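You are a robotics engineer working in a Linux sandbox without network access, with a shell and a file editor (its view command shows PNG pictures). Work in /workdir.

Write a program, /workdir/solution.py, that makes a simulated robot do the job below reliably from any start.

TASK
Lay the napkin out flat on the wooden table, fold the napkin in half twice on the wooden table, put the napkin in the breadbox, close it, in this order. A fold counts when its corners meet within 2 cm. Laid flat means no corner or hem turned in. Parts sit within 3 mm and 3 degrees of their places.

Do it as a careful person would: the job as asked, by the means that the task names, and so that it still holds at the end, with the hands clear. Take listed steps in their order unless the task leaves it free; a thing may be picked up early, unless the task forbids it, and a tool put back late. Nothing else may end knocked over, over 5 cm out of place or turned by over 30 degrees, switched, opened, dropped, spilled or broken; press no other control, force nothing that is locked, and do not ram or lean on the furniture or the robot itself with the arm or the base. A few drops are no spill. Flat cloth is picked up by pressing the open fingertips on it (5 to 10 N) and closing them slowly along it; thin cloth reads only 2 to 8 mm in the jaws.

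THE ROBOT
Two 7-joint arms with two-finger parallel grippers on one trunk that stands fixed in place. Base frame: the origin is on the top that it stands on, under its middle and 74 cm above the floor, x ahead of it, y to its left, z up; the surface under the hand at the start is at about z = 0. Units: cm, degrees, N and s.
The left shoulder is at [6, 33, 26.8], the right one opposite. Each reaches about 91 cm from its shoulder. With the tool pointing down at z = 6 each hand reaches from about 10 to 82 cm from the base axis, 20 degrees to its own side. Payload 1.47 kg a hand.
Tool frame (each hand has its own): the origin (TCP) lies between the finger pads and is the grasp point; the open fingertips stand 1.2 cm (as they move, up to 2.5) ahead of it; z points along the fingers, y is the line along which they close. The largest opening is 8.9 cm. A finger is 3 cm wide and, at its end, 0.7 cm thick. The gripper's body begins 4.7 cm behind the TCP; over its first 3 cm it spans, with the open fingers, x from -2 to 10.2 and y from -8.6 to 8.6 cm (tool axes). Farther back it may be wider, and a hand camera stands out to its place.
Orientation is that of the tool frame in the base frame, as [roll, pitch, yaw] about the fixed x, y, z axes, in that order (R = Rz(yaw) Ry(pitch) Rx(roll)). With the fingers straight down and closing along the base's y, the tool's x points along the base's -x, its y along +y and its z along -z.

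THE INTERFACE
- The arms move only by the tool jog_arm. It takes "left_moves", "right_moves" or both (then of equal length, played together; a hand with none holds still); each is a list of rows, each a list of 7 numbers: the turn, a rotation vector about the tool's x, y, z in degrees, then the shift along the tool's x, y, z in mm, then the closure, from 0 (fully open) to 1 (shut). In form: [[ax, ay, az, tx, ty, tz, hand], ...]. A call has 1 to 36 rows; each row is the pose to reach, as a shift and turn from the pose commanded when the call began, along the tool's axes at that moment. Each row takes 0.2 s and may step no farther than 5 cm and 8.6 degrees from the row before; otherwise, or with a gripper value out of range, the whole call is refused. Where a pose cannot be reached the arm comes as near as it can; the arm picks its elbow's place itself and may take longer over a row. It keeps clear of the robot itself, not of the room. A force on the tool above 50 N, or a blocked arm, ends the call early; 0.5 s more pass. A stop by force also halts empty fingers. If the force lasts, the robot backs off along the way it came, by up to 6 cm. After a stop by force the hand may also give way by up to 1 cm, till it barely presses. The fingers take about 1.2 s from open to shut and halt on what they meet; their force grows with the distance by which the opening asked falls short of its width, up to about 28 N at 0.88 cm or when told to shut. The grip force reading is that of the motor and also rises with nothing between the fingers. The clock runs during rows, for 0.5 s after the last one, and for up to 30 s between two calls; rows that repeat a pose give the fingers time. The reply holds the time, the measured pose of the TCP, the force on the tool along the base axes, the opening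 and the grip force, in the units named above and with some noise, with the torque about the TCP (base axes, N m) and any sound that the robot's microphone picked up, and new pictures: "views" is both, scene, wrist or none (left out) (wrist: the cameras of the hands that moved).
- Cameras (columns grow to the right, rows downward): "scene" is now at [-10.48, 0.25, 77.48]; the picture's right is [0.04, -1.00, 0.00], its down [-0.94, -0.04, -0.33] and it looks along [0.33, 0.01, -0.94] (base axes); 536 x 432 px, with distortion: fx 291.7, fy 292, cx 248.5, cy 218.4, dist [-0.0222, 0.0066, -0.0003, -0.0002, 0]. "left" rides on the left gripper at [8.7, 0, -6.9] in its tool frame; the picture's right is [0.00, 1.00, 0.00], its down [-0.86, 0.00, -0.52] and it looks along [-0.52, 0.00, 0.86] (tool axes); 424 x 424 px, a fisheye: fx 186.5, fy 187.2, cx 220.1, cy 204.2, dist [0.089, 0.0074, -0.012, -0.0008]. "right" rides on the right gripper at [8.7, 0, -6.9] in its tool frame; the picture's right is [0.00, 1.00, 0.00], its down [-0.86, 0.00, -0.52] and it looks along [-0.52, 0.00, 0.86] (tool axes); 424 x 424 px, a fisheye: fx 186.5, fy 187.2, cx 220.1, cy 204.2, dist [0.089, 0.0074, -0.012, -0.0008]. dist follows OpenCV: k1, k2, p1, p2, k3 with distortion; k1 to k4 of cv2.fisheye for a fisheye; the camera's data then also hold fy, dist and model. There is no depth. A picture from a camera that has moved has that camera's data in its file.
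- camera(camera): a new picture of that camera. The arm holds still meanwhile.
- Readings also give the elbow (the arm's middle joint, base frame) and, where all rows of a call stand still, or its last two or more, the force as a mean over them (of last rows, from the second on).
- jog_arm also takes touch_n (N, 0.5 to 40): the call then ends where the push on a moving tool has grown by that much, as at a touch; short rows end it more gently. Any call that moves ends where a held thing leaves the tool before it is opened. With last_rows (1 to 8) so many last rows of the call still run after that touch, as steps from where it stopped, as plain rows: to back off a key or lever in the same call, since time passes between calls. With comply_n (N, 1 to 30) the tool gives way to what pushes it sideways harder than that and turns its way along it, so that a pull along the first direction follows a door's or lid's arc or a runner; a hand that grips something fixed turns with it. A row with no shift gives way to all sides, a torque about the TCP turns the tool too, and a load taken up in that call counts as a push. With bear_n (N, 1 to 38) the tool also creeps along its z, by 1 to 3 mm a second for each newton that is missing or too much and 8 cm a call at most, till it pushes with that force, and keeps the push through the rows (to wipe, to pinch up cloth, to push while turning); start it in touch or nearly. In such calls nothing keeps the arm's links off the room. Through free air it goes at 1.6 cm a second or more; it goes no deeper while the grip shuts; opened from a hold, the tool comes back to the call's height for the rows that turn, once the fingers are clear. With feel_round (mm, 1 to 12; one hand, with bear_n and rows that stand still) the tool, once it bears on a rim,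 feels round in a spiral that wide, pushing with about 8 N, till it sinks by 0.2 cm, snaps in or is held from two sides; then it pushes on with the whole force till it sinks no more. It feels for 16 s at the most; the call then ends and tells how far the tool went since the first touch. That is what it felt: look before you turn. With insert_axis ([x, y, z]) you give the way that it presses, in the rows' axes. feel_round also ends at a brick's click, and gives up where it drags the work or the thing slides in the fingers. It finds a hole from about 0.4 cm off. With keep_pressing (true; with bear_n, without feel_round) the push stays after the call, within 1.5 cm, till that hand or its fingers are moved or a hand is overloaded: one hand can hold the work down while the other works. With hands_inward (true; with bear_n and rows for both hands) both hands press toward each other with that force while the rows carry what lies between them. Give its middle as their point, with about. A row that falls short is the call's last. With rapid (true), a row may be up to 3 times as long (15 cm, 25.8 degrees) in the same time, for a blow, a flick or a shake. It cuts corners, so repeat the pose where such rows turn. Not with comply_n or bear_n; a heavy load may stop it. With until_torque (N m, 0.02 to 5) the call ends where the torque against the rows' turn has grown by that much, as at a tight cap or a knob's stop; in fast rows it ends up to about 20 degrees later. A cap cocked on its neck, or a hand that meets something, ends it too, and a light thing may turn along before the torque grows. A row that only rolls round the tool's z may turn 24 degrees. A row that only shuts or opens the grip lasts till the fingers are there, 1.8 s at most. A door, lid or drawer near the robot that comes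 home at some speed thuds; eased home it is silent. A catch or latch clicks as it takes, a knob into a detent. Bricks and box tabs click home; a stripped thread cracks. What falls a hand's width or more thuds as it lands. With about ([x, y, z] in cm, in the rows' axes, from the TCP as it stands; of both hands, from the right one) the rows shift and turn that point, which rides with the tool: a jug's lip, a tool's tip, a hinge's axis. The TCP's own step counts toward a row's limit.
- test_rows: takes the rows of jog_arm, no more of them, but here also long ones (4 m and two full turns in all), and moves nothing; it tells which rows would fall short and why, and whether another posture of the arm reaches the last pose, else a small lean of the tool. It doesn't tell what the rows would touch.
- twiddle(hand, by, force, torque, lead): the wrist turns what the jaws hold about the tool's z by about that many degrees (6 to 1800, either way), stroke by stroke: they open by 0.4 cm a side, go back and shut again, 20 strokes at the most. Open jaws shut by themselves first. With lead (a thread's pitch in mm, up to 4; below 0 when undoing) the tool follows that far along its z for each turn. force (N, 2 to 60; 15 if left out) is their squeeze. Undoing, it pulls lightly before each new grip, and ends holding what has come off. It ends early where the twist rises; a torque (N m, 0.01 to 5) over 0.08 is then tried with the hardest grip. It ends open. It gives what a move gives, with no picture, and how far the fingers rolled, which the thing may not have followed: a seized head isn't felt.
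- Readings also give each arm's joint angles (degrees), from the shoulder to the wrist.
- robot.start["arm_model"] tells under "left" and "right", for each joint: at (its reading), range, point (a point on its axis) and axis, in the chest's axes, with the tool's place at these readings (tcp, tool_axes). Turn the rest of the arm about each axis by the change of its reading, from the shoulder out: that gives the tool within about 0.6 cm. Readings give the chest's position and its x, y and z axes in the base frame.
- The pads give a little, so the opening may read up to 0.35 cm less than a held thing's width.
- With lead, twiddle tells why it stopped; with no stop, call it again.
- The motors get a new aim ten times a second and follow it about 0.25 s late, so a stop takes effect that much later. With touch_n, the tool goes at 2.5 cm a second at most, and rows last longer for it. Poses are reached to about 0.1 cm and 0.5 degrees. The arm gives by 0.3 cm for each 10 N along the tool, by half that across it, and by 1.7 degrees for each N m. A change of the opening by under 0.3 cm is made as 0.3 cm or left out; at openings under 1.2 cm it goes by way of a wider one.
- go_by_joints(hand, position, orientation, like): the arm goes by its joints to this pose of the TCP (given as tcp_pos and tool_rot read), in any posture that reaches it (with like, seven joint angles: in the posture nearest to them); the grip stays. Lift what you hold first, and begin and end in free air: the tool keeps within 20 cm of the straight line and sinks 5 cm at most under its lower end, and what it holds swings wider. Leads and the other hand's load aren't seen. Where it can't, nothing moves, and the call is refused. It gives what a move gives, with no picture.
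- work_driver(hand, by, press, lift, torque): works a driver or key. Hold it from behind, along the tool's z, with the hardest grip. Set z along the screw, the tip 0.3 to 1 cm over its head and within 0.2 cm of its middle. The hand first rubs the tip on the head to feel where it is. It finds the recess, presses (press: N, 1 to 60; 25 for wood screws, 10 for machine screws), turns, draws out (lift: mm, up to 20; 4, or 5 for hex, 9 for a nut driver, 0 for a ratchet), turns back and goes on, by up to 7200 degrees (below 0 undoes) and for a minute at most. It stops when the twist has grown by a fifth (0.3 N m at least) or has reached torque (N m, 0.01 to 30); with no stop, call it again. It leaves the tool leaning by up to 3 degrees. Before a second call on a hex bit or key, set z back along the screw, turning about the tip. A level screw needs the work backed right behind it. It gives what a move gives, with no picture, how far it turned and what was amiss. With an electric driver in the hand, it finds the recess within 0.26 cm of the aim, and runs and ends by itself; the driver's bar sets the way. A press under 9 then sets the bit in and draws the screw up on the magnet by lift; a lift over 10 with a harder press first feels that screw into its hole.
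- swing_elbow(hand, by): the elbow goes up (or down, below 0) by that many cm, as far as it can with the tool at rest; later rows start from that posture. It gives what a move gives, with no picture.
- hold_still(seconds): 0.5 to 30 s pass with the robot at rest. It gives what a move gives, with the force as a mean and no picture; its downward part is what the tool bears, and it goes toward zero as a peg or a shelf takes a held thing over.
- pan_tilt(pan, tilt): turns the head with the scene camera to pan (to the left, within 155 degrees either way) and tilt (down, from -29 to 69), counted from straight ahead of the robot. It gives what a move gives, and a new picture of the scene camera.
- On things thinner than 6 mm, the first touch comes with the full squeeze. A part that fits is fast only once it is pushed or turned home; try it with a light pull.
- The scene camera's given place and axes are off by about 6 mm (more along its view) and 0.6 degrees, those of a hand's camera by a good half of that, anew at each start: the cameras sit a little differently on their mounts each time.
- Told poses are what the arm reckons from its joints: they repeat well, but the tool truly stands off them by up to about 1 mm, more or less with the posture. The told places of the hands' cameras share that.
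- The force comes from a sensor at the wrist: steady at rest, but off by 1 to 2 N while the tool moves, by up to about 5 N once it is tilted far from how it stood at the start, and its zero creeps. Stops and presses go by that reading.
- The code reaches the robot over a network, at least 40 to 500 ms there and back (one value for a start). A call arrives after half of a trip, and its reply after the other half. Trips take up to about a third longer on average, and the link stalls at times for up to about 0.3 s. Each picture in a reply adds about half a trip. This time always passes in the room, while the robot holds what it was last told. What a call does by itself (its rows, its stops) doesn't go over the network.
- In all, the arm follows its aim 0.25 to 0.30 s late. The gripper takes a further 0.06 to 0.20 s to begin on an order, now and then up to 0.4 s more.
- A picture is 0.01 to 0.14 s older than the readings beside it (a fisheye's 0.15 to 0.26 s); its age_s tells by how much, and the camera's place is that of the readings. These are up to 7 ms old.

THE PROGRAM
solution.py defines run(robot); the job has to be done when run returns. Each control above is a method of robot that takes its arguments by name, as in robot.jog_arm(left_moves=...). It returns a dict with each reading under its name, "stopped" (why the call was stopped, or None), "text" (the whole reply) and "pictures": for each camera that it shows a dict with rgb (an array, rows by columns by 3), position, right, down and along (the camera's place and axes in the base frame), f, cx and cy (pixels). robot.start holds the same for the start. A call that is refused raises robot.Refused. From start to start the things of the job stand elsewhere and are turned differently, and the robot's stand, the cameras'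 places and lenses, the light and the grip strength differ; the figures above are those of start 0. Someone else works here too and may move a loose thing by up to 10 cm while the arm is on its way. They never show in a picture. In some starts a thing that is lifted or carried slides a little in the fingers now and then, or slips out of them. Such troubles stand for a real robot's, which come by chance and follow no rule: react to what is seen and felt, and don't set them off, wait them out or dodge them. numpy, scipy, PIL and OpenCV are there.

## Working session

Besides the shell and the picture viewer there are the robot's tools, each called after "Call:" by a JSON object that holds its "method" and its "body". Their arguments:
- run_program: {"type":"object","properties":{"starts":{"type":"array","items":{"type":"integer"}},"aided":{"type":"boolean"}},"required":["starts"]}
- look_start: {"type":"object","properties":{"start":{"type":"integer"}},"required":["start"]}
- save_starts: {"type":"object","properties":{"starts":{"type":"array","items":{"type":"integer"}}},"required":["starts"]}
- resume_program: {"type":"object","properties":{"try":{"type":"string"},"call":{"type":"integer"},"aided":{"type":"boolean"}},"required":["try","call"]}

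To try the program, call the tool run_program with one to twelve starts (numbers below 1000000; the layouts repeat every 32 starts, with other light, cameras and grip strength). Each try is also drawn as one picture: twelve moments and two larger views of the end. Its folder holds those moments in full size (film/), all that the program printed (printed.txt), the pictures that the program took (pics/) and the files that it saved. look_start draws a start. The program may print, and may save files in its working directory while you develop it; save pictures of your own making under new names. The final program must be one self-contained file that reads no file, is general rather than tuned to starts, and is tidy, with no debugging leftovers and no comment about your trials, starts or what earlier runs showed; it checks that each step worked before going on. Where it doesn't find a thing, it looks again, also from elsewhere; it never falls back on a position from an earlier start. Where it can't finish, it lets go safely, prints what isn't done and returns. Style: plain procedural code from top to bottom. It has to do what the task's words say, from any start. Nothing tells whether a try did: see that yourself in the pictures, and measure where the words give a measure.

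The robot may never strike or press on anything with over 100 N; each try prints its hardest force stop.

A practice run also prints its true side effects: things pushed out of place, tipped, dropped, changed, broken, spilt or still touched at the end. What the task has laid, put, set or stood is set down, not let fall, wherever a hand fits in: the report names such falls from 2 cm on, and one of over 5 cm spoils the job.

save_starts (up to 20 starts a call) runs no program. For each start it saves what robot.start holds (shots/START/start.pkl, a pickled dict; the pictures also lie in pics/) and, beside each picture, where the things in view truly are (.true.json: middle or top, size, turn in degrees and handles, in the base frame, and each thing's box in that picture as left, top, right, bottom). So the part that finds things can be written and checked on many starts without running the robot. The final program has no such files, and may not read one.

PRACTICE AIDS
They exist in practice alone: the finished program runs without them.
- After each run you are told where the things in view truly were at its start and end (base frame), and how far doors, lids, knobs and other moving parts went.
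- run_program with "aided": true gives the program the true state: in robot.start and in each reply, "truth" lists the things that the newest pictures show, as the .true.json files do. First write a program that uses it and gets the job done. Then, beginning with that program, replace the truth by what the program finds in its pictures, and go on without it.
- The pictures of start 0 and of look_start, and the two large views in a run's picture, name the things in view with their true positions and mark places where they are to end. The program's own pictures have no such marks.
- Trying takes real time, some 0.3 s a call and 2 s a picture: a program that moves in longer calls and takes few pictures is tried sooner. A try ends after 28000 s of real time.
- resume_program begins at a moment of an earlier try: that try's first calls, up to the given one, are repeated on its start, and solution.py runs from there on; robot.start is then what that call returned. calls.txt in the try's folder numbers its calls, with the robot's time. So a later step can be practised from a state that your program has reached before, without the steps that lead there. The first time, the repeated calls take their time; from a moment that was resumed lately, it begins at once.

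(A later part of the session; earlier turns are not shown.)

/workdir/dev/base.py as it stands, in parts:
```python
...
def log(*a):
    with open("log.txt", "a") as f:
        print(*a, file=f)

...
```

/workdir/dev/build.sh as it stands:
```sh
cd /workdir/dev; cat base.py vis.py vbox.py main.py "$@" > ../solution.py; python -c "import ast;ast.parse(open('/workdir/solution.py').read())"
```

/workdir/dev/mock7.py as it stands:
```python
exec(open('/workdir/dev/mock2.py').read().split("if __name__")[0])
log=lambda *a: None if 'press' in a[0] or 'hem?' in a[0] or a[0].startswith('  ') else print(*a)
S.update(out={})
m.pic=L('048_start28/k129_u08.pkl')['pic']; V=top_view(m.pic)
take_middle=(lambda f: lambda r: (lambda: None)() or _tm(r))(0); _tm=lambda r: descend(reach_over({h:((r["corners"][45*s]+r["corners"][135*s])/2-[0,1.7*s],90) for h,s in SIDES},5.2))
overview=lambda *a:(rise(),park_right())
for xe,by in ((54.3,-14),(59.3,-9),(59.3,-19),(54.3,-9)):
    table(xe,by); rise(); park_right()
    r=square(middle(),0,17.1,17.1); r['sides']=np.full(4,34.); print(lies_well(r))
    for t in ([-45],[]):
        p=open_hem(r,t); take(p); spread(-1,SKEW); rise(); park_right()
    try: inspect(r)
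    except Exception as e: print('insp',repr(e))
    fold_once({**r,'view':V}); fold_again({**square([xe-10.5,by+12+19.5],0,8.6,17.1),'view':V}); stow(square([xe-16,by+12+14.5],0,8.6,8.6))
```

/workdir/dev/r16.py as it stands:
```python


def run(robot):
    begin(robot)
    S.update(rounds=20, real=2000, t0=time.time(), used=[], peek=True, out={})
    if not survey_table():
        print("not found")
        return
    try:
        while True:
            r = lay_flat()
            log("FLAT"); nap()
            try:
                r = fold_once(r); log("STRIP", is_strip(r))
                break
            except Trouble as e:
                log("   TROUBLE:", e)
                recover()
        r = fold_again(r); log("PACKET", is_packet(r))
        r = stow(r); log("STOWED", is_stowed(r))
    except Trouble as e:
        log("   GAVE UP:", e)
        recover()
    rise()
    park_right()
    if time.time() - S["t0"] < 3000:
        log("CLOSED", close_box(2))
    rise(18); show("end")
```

```bash
cd /workdir/dev; cat mock2.py | head -90; mkdir -p /tmp/m; cd /tmp/m; timeout 500 python /workdir/dev/mock7.py 2>&1 | tail -30 | cut -c1-200; python -m pyflakes /workdir/solution.py 2>&1 | head
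```

```text
src=open('/workdir/dev/mock.py').read().split("S['rounds'],S['used']")[0].replace("r<23 or r>77","r<19 or r>75")
exec(src)
S.update(mount={h:np.zeros(3) for h in HANDS},rounds=7,used=[],out={})
def table(xe,by,ly=68):
    S.update(edge=xe,box=np.array([xe-16,by,0.]),lid=np.array([xe-15,ly,0.])); print('=======',xe,by,middle())
def square(c,yaw=0,a=16.8,b=16.8):
    R=np.array([unit(yaw),unit(yaw+90)]).T
    return {'corners':{o:np.array(c)+R@(np.sign(unit(o))*[a,b]) for o in (45,135,-135,-45)},'yaw':yaw,'short':{o:0.4 for o in (45,135,-135,-45)}}
show=lambda tag,*hs: print('  ',tag,*[(S[h].round(0).tolist(),round(m.tw[h])) for h in hs])
find_again=lambda tag,t,o:t

if __name__=='__main__':
  for xe,by in ((54.3,-14),(59.3,-9)):
    table(xe,by)
    for way,sk in ((0,{"left": 68, "right": 45}),(180,{"left": 45, "right": 68})):
        take_side(square(middle()),way,sk); spread(sk); unpinch(HANDS)
    fold_once(square(middle()))
    fold_again(square([xe-21,by+12+15.4],0,16.8,8.4))
   gathered ([27.0, 38.0, 3.0, 40.0, 3.0, 3.0], 26) ([27.0, 12.0, 3.0, -40.0, 0.0, 0.0], -104)
   down ([28.0, 38.0, 3.0, 40.0, 1.0, 0.0], 26) ([28.0, 12.0, 3.0, -40.0, -0.0, -0.0], -104)
   unpinched ([26.0, 40.0, 3.0, 40.0, 0.0, 2.0], 20) ([26.0, 10.0, 3.0, -40.0, -1.0, -1.0], -105)
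   gathered ([28.0, 11.0, 3.0, -50.0, 0.0, 0.0], -5) ([55.0, 11.0, 3.0, 50.0, -0.0, -0.0], 8)
   down ([28.0, 38.0, 3.0, -140.0, 1.0, 0.0], -154) ([28.0, 12.0, 3.0, -40.0, -0.0, -0.0], -104)
   unpinched ([26.0, 40.0, 3.0, -140.0, 0.0, 2.0], -160) ([26.0, 10.0, 3.0, -40.0, -1.0, -1.0], -105)
   stroked ([23.0, 42.0, 3.0, 45.0, 6.0, 4.0], 18)
   gathered ([56.0, 13.0, 3.0, -0.0, 8.0, -0.0], 22) ([42.0, 13.0, 3.0, 180.0, -0.0, -0.0], 128)
   gathered ([56.0, 13.0, 3.0, -0.0, 8.0, 0.0], 22) ([42.0, 13.0, 3.0, 180.0, -0.0, 0.0], 128)
   gathered ([50.0, -0.0, 3.0, -0.0, 8.0, -7.0], 37) ([36.0, -0.0, 3.0, 180.0, -0.0, -7.0], 133)
======= 54.3 -9 [36.5 33. ]
True
   gathered ([22.0, 46.0, 3.0, 40.0, 3.0, 3.0], 1) ([22.0, 20.0, 3.0, -40.0, -0.0, -0.0], -113)
   down ([23.0, 46.0, 3.0, 40.0, 3.0, 2.0], 1) ([23.0, 20.0, 3.0, -40.0, -0.0, -0.0], -112)
   unpinched ([21.0, 48.0, 3.0, 40.0, 2.0, 3.0], -5) ([21.0, 18.0, 3.0, -40.0, -1.0, -1.0], -113)
   gathered ([23.0, 19.0, 3.0, -50.0, 2.0, -2.0], -10) ([50.0, 19.0, 3.0, 50.0, -0.0, -0.0], 0)
   down ([23.0, 46.0, 3.0, -123.0, 3.0, 2.0], -162) ([23.0, 20.0, 3.0, -40.0, -0.0, -0.0], -112)
  !!twist left -166 [21.6 47.3  3.4]
  !!twist left -166 [21.4 47.4  3.4]
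  !!twist left -167 [21.2 47.6  3.4]
  !!twist left -168 [20.9 47.8  3.4]
  !!twist left -168 [20.9 47.8  3.4]
   unpinched ([21.0, 48.0, 3.0, -123.0, 1.0, 4.0], -168) ([21.0, 18.0, 3.0, -40.0, -1.0, -1.0], -113)
  !!twist left -168 [20.9 47.8  5.6]
  !!twist left -168 [20.9 47.8  7.9]
  !!twist left -168 [20.9 47.8 10.1]
  !!twist left -168 [20.9 47.8 12.4]
   gathered ([51.0, 22.0, 3.0, -0.0, 8.0, 0.0], 13) ([37.0, 23.0, 3.0, 180.0, -0.0, -0.0], 119)
   gathered ([51.0, 23.0, 3.0, -0.0, 8.0, 0.0], 13) ([37.0, 23.0, 3.0, 180.0, -0.0, -0.0], 119)
   gathered ([45.0, 10.0, 3.0, 0.0, 8.0, -7.0], 31) ([31.0, 10.0, 3.0, 180.0, -0.0, -7.0], 121)
python3.13: No module named pyflakes
```

```bash
cd /workdir/dev; python - <<'EOF'
t=open('r16.py').read()
t=t.replace('''    except Trouble as e:
        log("   GAVE UP:", e)
''','''    except Exception as e:
        import traceback
        log("   GAVE UP:", e, traceback.format_exc() if not isinstance(e, Trouble) else "")
''')
open('r16.py','w').write(t)
EOF
sh build.sh r16.py
```

```text
(no output)
```

Call:
{"method": "run_program", "body": {"starts": [1,2,3,4,5,6,7,9,10,11,17,28], "aided": true}}

```text
start 1: the program ran to its end; ended at 775 s after 383 calls; force stops 0; side effects: none; picture: runs/051_start1/film.png
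truly, at the start (base frame, cm): napkin middle [13.9, 54.2, 1.9], its own corners [[11.4, 57.4, 0.1], [19.8, 62.3, 1.0], [26.4, 51.9, 0.1], [7.9, 45.8, 0.1]], 25% lying open; wooden table top [20.3, 16.0, 0.0], turned -90.0 degrees; breadbox inside top [43.3, -14.0, 0.6], turned 90.0 degrees; breadbox lid middle [46.6, 62.4, 2.1], turned 98.0 degrees; breadbox middle [43.3, -14.0, 2.5], turned 90.0 degrees
truly, at the end (base frame, cm): wooden table top [20.3, 16.0, 0.0], turned -90.0 degrees; breadbox lid middle [42.9, -13.7, 6.8], turned 91.0 degrees; breadbox middle [43.1, -14.1, 2.5], turned 90.0 degrees

start 2: the program ran to its end; ended at 495 s after 246 calls; force stops 0; side effects: none; picture: runs/051_start2/film.png
truly, at the start (base frame, cm): napkin middle [9.6, 59.9, 1.8], its own corners [[7.3, 63.0, 0.1], [13.0, 69.6, 0.6], [18.0, 53.9, 0.1], [1.7, 50.0, 0.1]], 24% lying open; wooden table top [15.3, 16.0, 0.0], turned -90.0 degrees; breadbox inside top [38.3, -14.0, 0.6], turned 90.0 degrees; breadbox lid middle [39.3, 58.0, 2.1], turned 90.0 degrees; breadbox middle [38.3, -14.0, 2.5], turned 90.0 degrees
truly, at the end (base frame, cm): napkin middle [38.6, -37.4, 0.9], its own corners [[43.7, -27.7, 0.7], [47.1, -29.5, 0.7], [47.3, -29.8, 1.0], [45.0, -27.7, 0.7]], 28% lying open; wooden table top [15.3, 16.0, 0.0], turned -90.0 degrees; breadbox inside top [38.1, -37.9, 0.6], turned 90.0 degrees; breadbox lid middle [38.1, -13.7, 2.1], turned 89.0 degrees; breadbox middle [38.1, -37.9, 2.5], turned 90.0 degrees

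start 3: the program ran to its end; ended at 459 s after 237 calls; force stops 0; side effects: none; picture: runs/051_start3/film.png
truly, at the start (base frame, cm): napkin middle [9.7, 67.7, 1.9], its own corners [[7.1, 70.8, 0.1], [20.3, 73.8, 0.7], [14.6, 58.2, 0.1], [3.7, 59.4, 0.1]], 24% lying open; wooden table top [15.3, 21.0, 0.0], turned -90.0 degrees; breadbox inside top [38.3, -9.0, 0.6], turned 90.0 degrees; breadbox lid middle [39.3, 63.0, 2.1], turned 90.0 degrees; breadbox middle [38.3, -9.0, 2.5], turned 90.0 degrees
truly, at the end (base frame, cm): wooden table top [15.3, 21.0, 0.0], turned -90.0 degrees; breadbox lid middle [38.4, -9.1, 6.5], turned 90.0 degrees; breadbox middle [38.4, -9.1, 2.5], turned 90.0 degrees

start 4: the program ran to its end; ended at 663 s after 306 calls; force stops 0; side effects: none; picture: runs/051_start4/film.png
truly, at the start (base frame, cm): napkin middle [8.4, 54.2, 1.7], its own corners [[5.7, 57.1, 0.1], [11.8, 63.3, 0.7], [17.2, 51.3, 2.3], [5.7, 42.7, 0.1]], 21% lying open; wooden table top [15.3, 16.0, 0.0], turned -90.0 degrees; breadbox inside top [38.3, -14.0, 0.6], turned 90.0 degrees; breadbox lid middle [41.4, 55.1, 2.1], turned -177.0 degrees; breadbox middle [38.3, -14.0, 2.5], turned 90.0 degrees
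truly, at the end (base frame, cm): napkin middle [24.4, 36.6, 0.7], its own corners [[23.1, 16.8, 1.3], [37.7, 35.7, 1.4], [19.3, 54.5, 1.1], [35.7, 40.0, 0.1]], 38% lying open; wooden table top [15.3, 16.0, 0.0], turned -90.0 degrees; breadbox lid middle [38.5, -14.1, 6.5], turned -180.0 degrees; breadbox middle [38.5, -14.1, 2.5], turned 90.0 degrees

start 5: the program ran to its end; ended at 777 s after 361 calls; force stops 0; side effects: pressed on wally- with the arm or base; picture: runs/051_start5/film.png
truly, at the start (base frame, cm): napkin middle [9.7, 52.8, 1.9], its own corners [[7.3, 55.7, 0.1], [13.7, 60.5, 0.5], [23.7, 47.2, 0.1], [2.5, 43.6, 0.1]], 29% lying open; wooden table top [15.3, 11.0, 0.0], turned -90.0 degrees; breadbox inside top [38.3, -19.0, 0.6], turned 90.0 degrees; breadbox lid middle [41.5, 59.4, 2.1], turned 0.0 degrees; breadbox middle [38.3, -19.0, 2.5], turned 90.0 degrees
truly, at the end (base frame, cm): napkin middle [36.9, 32.9, 0.1], its own corners [[19.9, 47.9, 0.4], [19.8, 16.0, 0.3], [54.2, 15.9, 0.1], [53.2, 49.8, 0.8]], 97% lying open; wooden table top [15.3, 11.0, 0.0], turned -90.0 degrees; breadbox lid middle [38.3, -19.0, 6.5], turned 0.0 degrees; breadbox middle [38.3, -19.0, 2.5], turned 90.0 degrees

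start 6: the program ran to its end; ended at 795 s after 351 calls; force stops 0; side effects: pressed on wally- with the arm or base; picture: runs/051_start6/film.png
truly, at the start (base frame, cm): napkin middle [8.6, 66.9, 2.0], its own corners [[6.1, 69.9, 0.1], [12.9, 76.5, 0.1], [15.3, 65.9, 2.9], [-1.3, 56.1, 0.1]], 23% lying open; wooden table top [15.3, 21.0, 0.0], turned -90.0 degrees; breadbox inside top [38.3, -9.0, 0.6], turned 90.0 degrees; breadbox lid middle [41.1, 60.1, 2.1], turned 87.0 degrees; breadbox middle [38.3, -9.0, 2.5], turned 90.0 degrees
truly, at the end (base frame, cm): napkin middle [27.5, 5.9, 1.2], its own corners [[41.9, 3.1, 0.1], [25.9, 6.5, 0.0], [38.3, 8.6, 0.2], [25.1, 2.5, 0.1]], 17% lying open; wooden table top [15.3, 21.0, 0.0], turned -90.0 degrees; breadbox inside top [38.3, -9.0, 0.6], turned 90.0 degrees; breadbox lid middle [38.4, 18.1, 2.3], turned 90.0 degrees; breadbox middle [38.3, -9.0, 2.5], turned 90.0 degrees

start 7: the program ran to its end; ended at 833 s after 386 calls; force stops 1, the hardest at 51 N; side effects: none; picture: runs/051_start7/film.png
truly, at the start (base frame, cm): napkin middle [13.2, 55.5, 2.0], its own corners [[10.0, 58.5, 0.1], [17.7, 64.1, 0.6], [24.0, 53.2, 0.1], [2.6, 47.1, 0.1]], 27% lying open; wooden table top [20.3, 16.0, 0.0], turned -90.0 degrees; breadbox inside top [43.3, -14.0, 0.6], turned 90.0 degrees; breadbox lid middle [45.2, 66.3, 2.1], turned -89.0 degrees; breadbox middle [43.3, -14.0, 2.5], turned 90.0 degrees
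truly, at the end (base frame, cm): napkin middle [30.6, 2.6, 1.2], its own corners [[28.4, -3.2, 0.4], [28.8, -2.9, 0.1], [40.4, -12.1, 0.1], [39.9, 4.7, 0.1]], 25% lying open; wooden table top [20.3, 16.0, 0.0], turned -90.0 degrees; breadbox inside top [39.0, -28.8, 0.6], turned 57.0 degrees; breadbox lid middle [52.4, -5.5, 2.1], turned -121.0 degrees; breadbox middle [39.0, -28.8, 2.5], turned 57.0 degrees

start 9: the program ran to its end; ended at 830 s after 354 calls; force stops 0; side effects: none; picture: runs/051_start9/film.png
truly, at the start (base frame, cm): napkin middle [13.8, 55.3, 1.7], its own corners [[9.7, 58.4, 0.1], [17.1, 64.4, 0.9], [26.8, 53.3, 0.1], [7.8, 44.9, 0.1]], 30% lying open; wooden table top [20.3, 11.0, 0.0], turned -90.0 degrees; breadbox inside top [43.3, -19.0, 0.6], turned 90.0 degrees; breadbox lid middle [44.3, 53.0, 2.1], turned 90.0 degrees; breadbox middle [43.3, -19.0, 2.5], turned 90.0 degrees
truly, at the end (base frame, cm): napkin middle [43.5, 1.6, 0.3], its own corners [[49.6, 11.5, 0.2], [49.6, 11.6, 0.1], [50.4, 10.7, 0.1], [50.1, 9.9, 0.5]], 26% lying open; wooden table top [20.3, 11.0, 0.0], turned -90.0 degrees; breadbox lid middle [43.2, -19.1, 6.5], turned 90.0 degrees; breadbox middle [43.3, -19.1, 2.5], turned 90.0 degrees

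start 10: the program ran to its end; ended at 401 s after 202 calls; force stops 0; side effects: none; picture: runs/051_start10/film.png
truly, at the start (base frame, cm): napkin middle [12.0, 54.1, 2.2], its own corners [[9.4, 57.6, 0.1], [17.7, 61.2, 1.2], [20.1, 49.3, 0.1], [3.1, 47.3, 0.1]], 23% lying open; wooden table top [20.3, 16.0, 0.0], turned -90.0 degrees; breadbox inside top [43.3, -14.0, 0.6], turned 90.0 degrees; breadbox lid middle [44.3, 58.0, 2.1], turned 90.0 degrees; breadbox middle [43.3, -14.0, 2.5], turned 90.0 degrees
truly, at the end (base frame, cm): wooden table top [20.3, 16.0, 0.0], turned -90.0 degrees; breadbox lid middle [43.3, -14.0, 6.5], turned 90.0 degrees; breadbox middle [43.3, -14.0, 2.5], turned 90.0 degrees

start 11: the program ran to its end; ended at 632 s after 256 calls; force stops 0; side effects: pressed on wally- with the arm or base; picture: runs/051_start11/film.png
truly, at the start (base frame, cm): napkin middle [12.3, 57.2, 1.7], its own corners [[11.0, 61.1, 0.1], [19.5, 64.0, 0.2], [18.7, 52.9, 0.1], [-1.3, 54.4, 0.1]], 33% lying open; wooden table top [20.3, 16.0, 0.0], turned -90.0 degrees; breadbox inside top [43.3, -14.0, 0.6], turned 90.0 degrees; breadbox lid middle [44.3, 58.0, 2.1], turned 90.0 degrees; breadbox middle [43.3, -14.0, 2.5], turned 90.0 degrees
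truly, at the end (base frame, cm): napkin middle [26.2, 26.2, 0.7], its own corners [[19.3, 10.1, 0.5], [38.0, 16.9, 1.2], [25.5, 48.8, 0.1], [37.8, 27.0, 0.1]], 36% lying open; wooden table top [20.3, 16.0, 0.0], turned -90.0 degrees; breadbox lid middle [43.4, -14.2, 6.5], turned 90.0 degrees; breadbox middle [43.4, -14.1, 2.5], turned 90.0 degrees

start 17: the program crashed; ended at 353 s after 156 calls; force stops 0; side effects: pressed on caddy leaflet with the arm or base; picture: runs/051_start17/film.png
truly, at the start (base frame, cm): napkin middle [15.2, 62.5, 1.7], its own corners [[12.2, 64.9, 0.6], [14.7, 71.1, 1.9], [27.1, 61.2, 0.1], [9.8, 50.0, 0.1]], 33% lying open; wooden table top [20.3, 21.0, 0.0], turned -90.0 degrees; breadbox inside top [43.3, -9.0, 0.6], turned 90.0 degrees; breadbox lid middle [44.3, 63.0, 2.1], turned 90.0 degrees; breadbox middle [43.3, -9.0, 2.5], turned 90.0 degrees
truly, at the end (base frame, cm): napkin middle [35.6, 26.7, 0.4], its own corners [[44.6, 45.3, 0.1], [24.3, 38.0, 0.2], [28.8, 11.4, 1.0], [54.1, 12.3, 0.1]], 69% lying open; wooden table top [20.3, 21.0, 0.0], turned -90.0 degrees; breadbox inside top [43.3, -9.0, 0.6], turned 90.0 degrees; breadbox lid middle [44.3, 63.0, 2.1], turned 90.0 degrees; breadbox middle [43.3, -9.0, 2.5], turned 90.0 degrees
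Traceback (most recent call last):
  File "solution.py", line 1510, in run
    park_right()
    ~~~~~~~~~~^^
  File "solution.py", line 578, in park_right
    go("right", P([32, -24], 20, -45), 0)
    ~~^^^^^^^^^^^^^^^^^^^^^^^^^^^^^^^^^^^
  File "solution.py", line 559, in go
    raise Trouble(f"the {h} hand was stopped on its way")
<run_path>.Trouble: the right hand was stopped on its way

start 28: the program ran to its end; ended at 737 s after 324 calls; force stops 0; side effects: none; picture: runs/051_start28/film.png
truly, at the start (base frame, cm): napkin middle [18.7, 58.4, 1.8], its own corners [[16.2, 61.3, 0.1], [23.4, 66.9, 0.6], [27.0, 55.1, 0.1], [12.8, 48.8, 0.1]], 20% lying open; wooden table top [20.3, 16.0, 0.0], turned -90.0 degrees; breadbox inside top [43.3, -14.0, 0.6], turned 90.0 degrees; breadbox lid middle [46.2, 50.1, 2.1], turned 178.0 degrees; breadbox middle [43.3, -14.0, 2.5], turned 90.0 degrees
truly, at the end (base frame, cm): napkin middle [39.6, 0.1, 2.0], its own corners [[41.8, 0.4, 0.4], [18.6, 3.0, 0.1], [50.9, -1.9, 0.1], [57.9, 0.6, 1.2]], 17% lying open; wooden table top [20.3, 16.0, 0.0], turned -90.0 degrees; breadbox inside top [43.3, -14.0, 0.6], turned 90.0 degrees; breadbox lid middle [43.2, 12.7, 2.1], turned 179.0 degrees; breadbox middle [43.3, -14.0, 2.5], turned 90.0 degrees
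```

```bash
cd /workdir/runs; for s in 1 2 3 4 5 6 7 9 10 11 17 28; do echo "=== $s"; grep -E "^->|TROUBLE|FLAT|STRIP|PACKET|STOWED|GAVE|CLOSED|MISSED|EMPTY|STOPPED|MOVED|refused|stopped" 051_start$s/log.txt | cut -c1-110 | sed -E 's/\{.*//; s/\[[-0-9. ]+\] -?[0-9]+$//' | tr '\n' ';' | cut -c1-1500; echo; done
```

```text
=== 1
-> drape ;-> spread 0.68 -1 ;-> spread 1.18 1 ;-> open [] ;   EMPTY ['left'];-> open [135] ;-> open [] ;   EMPTY ['left'];-> open [] ;   STOPPED: stopped in row 11 (right hand): the held thing left the tool; the commanded pose is now the measur;   TROUBLE: the napkin was lost or a hand was stopped;-> spread 1.03 -1 ;-> spread 1.18 1 ;FLAT;STRIP True;PACKET True;   MISSED the fold 1.0;STOWED True;CLOSED False;

=== 2
-> drape ;-> spread 0.8 -1 ;-> spread 1.17 1 ;-> open [] ;   STOPPED: stopped in row 4 (left hand): the arm was blocked (forearm on something outside); the commanded po;   STOPPED: stopped in row 1 (left hand): the arm was blocked (forearm on something outside); the commanded po;FLAT;STRIP True;PACKET True;   MISSED the fold 1.0;   MISSED the fold 1.3;STOWED True;CLOSED False;

=== 3
-> drape ;-> long way ;-> spread 0.71 1 ;-> spread 1.24 -1 ;-> square;FLAT;STRIP True;PACKET True;   MISSED the fold 1.0;   STOPPED: stopped in row 4 (right hand): the held thing left the tool; the commanded pose is now the measure;   MISSED the fold 1.3;STOWED True;CLOSED True;

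=== 4
-> drape ;-> long way ;-> spread 0.84 1 ;-> spread 0.97 1 ;-> drape ;-> long way ;-> spread 1.17 1 ;   EMPTY ['left'];-> open [] ;   STOPPED: stopped in row 17 (left hand): the held thing left the tool; the commanded pose is now the measure;   TROUBLE: the napkin was lost or a hand was stopped;-> drape ;-> long way ;-> spread 1.04 1 ;-> open [45, -135] ;   STOPPED: stopped in row 4 (left hand): the arm was blocked (forearm on something outside); the commanded po;   STOPPED: stopped in row 2 (left hand): the arm was blocked (forearm on something outside); the commanded po;-> drape ;-> drape ;-> drape ;-> long way ;   GAVE UP: the napkin would not lie flat ;CLOSED True;

=== 5
-> drape ;-> spread 0.71 -1 ;-> spread 1.17 1 ;-> open [] ;   EMPTY ['left'];-> open [135] ;   STOPPED: stopped in row 3 (left hand): the arm was blocked (forearm on something outside); the commanded po;   STOPPED: stopped in row 2 (left hand): the arm was blocked (forearm on something outside); the commanded po;-> open [-135] ;   STOPPED: stopped in row 4 (left hand): the arm was blocked (forearm on something outside); the commanded po;   STOPPED: stopped in row 2 (left hand): the arm was blocked (forearm on something outside); the commanded po;-> open [135, -135] ;-> open [135] ;   TROUBLE: the napkin was lost or a hand was stopped;-> spread 0.79 -1 ;-> spread 1.18 1 ;-> open [135] ;   STOPPED: stopped in row 3 (left hand): the arm was blocked (forearm on something outside); the commanded po;   STOPPED: stopped in row 2 (left hand): the arm was blocked (forearm on something outside); the commanded po;-> open [] ;   STOPPED: stopped in row 3 (left hand): the arm was blocked (forearm on something outside); the commanded po;   STOPPED: stopped in row 3 (left hand): the arm was blocked (forearm on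 something outside); the commanded po;-> open [-135] ;   STOPPED: stopped in row 4 (left hand): the arm was blocked (forearm on something outside); the commanded po;   STOPPED: stopped in row 1 (left hand): the arm was blocked (forearm on something outside); the commanded po;-> open [] ;   STOPPED: stopped in row 3 (left hand): the arm was blocked (forearm on something outside); the co

=== 6
-> drape ;-> long way ;-> spread 0.77 1 ;-> spread 0.71 -1 ;-> spread 0.98 1 ;-> spread 1.09 -1 ;-> open [-135] ;   EMPTY ['right'];-> open [] ;   STOPPED: stopped in row 4 (left hand): the arm was blocked (forearm on something outside); the commanded po;   STOPPED: stopped in row 2 (left hand): the arm was blocked (forearm on something outside); the commanded po;-> open [] ;   EMPTY ['right'];   STOPPED: stopped in row 4 (left hand): the arm was blocked (forearm on something outside); the commanded po;   STOPPED: stopped in row 2 (left hand): the arm was blocked (forearm on something outside); the commanded po;-> open [-135] ;   STOPPED: stopped in row 4 (left hand): the arm was blocked (forearm on something outside); the commanded po;   STOPPED: stopped in row 2 (left hand): the arm was blocked (forearm on something outside); the commanded po;-> open [-135] ;   STOPPED: stopped in row 18 (right hand): the held thing left the tool; the commanded pose is now the measur;   TROUBLE: the napkin was lost or a hand was stopped;-> spread 0.62 1 ;-> spread 1.22 -1 ;   TROUBLE: the napkin was lost or a hand was stopped;-> spread 0.87 -1 ;   GAVE UP: the napkin would not lie flat ;CLOSED False;

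=== 7
-> drape ;-> spread 0.62 -1 ;-> spread 1.01 1 ;   EMPTY ['right'];-> spread 1.23 -1 ;-> drape ;-> spread 0.85 -1 ;-> spread 1.19 1 ;-> open [] ;   STOPPED: stopped in row 4 (left hand): the arm was blocked (forearm on something outside); the commanded po;-> open [45] ;   EMPTY ['right'];-> open [-45] ;-> square;FLAT;STRIP True;PACKET True;   STOPPED: stopped in row 12 (left hand): the force on the tool passed its limit at 51 N (the readings are fr;   GAVE UP: the napkin was lost or a hand was stopped ;CLOSED False;

=== 9
-> drape ;-> spread 0.64 -1 ;-> drape ;-> long way ;-> spread 0.95 1 ;-> spread 1.14 -1 ;-> spread 1.18 1 ;-> open [45] ;   EMPTY ['left'];-> square;FLAT;STRIP True;PACKET True;   MISSED the fold 1.0;   STOPPED: stopped in row 4 (left hand): the held thing left the tool; the commanded pose is now the measured;   MISSED the fold 1.3;   MISSED the fold 1.7;   MISSED the fold 1.3;   GAVE UP: the folded napkin could not be picked up ;   TROUBLE: the lid can't be made out;   TROUBLE: the lid can't be made out;CLOSED False;

=== 10
-> drape ;-> long way ;-> spread 1.05 1 ;-> open [] ;FLAT;STRIP True;PACKET True;STOWED True;CLOSED False;

=== 11
-> drape ;-> spread 0.82 -1 ;-> spread 1.16 1 ;   EMPTY ['right'];-> open [] ;   TROUBLE: the napkin was lost or a hand was stopped;-> spread 0.63 -1 ;   EMPTY ['right'];-> spread 0.48 -1 ;-> drape ;-> spread 0.78 -1 ;-> drape ;-> long way ;-> spread 0.94 1 ;   STOPPED: stopped in row 9 (left hand): the arm was blocked (forearm on something outside); the commanded po;   TROUBLE: the left hand was stopped on its way;-> spread 0.85 1 ;   STOPPED: stopped in row 9 (left hand): the arm was blocked (forearm on something outside); the commanded po;   TROUBLE: the left hand was stopped on its way;-> spread 0.85 1 ;   STOPPED: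 stopped in row 9 (left hand): the arm was blocked (forearm on something outside); the commanded po;   TROUBLE: the left hand was stopped on its way;-> spread 0.86 1 ;   STOPPED: stopped in row 9 (left hand): the arm was blocked (forearm on something outside); the commanded po;   TROUBLE: the left hand was stopped on its way;-> spread 0.85 1 ;   STOPPED: stopped in row 9 (left hand): the arm was blocked (forearm on something outside); the commanded po;   TROUBLE: the left hand was stopped on its way;-> spread 0.86 1 ;   STOPPED: stopped in row 9 (left hand): the arm was blocked (forearm on something outside); the commanded po;   TROUBLE: the left hand was stopped on its way;-> spread 0.82 1 ;   STOPPED: stopped in row 9 (left hand): the arm was blocked (forearm on something outside); the commanded po;   TROUBLE: the left hand was stopped on its way;-> spread 0.8

=== 17
-> drape ;-> spread 0.81 -1 ;-> open [135] ;   EMPTY ['right'];   STOPPED: stopped in row 10 (right hand): the arm was blocked (forearm on something outside); the commanded ;   TROUBLE: the right hand was stopped on its way;-> open [135] ;   STOPPED: stopped in row 9 (left hand): the held thing left the tool; the commanded pose is now the measured;   TROUBLE: the napkin was lost or a hand was stopped;   STOPPED: stopped in row 12 (right hand): the arm was blocked (forearm on something outside); the commanded ;   TROUBLE: the right hand was stopped on its way;   STOPPED: stopped in row 2 (right hand): the arm was blocked (forearm on something outside); the commanded p;   TROUBLE: the right hand was stopped on its way;   STOPPED: stopped in row 2 (right hand): the arm was blocked (forearm on something outside); the commanded p;   TROUBLE: the right hand was stopped on its way;   STOPPED: stopped in row 2 (right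 hand): the arm was blocked (forearm on something outside); the commanded p;   TROUBLE: the right hand was stopped on its way;   STOPPED: stopped in row 2 (right hand): the arm was blocked (forearm on something outside); the commanded p;   TROUBLE: the right hand was stopped on its way;   STOPPED: stopped in row 2 (right hand): the arm was blocked (forearm on something outside); the commanded p;   TROUBLE: the right hand was stopped on its way;   STOPPED: stopped in row 2 (right hand): the arm was blocked (forearm on something outside); the commanded p;   TROUBLE: the rig

=== 28
-> drape ;-> long way ;-> drape ;-> spread 0.64 -1 ;-> spread 1.05 -1 ;-> spread 1.16 -1 ;   STOPPED: stopped in row 18 (right hand): the held thing left the tool; the commanded pose is now the measur;   TROUBLE: the napkin was lost or a hand was stopped;-> spread 0.93 -1 ;   STOPPED: stopped in row 4 (left hand): the arm was blocked (upper arm on something outside); the commanded ;-> open [] ;   EMPTY ['left'];-> open [135] ;   STOPPED: stopped in row 18 (right hand): the held thing left the tool; the commanded pose is now the measur;   TROUBLE: the napkin was lost or a hand was stopped;-> spread 0.72 -1 ;-> spread 1.13 1 ;   EMPTY ['right'];-> open [-135] ;-> open [] ;-> open [] ;   STOPPED: stopped in row 16 (right hand): the held thing left the tool; the commanded pose is now the measur;   TROUBLE: the napkin was lost or a hand was stopped;   GAVE UP: the napkin would not lie flat ;   STOPPED: stopped in row 21 (left hand): the held thing left the tool; the commanded pose is now the measure;   TROUBLE: the napkin was lost or a hand was stopped;   TROUBLE: the lid can't be made out;CLOSED False;
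```

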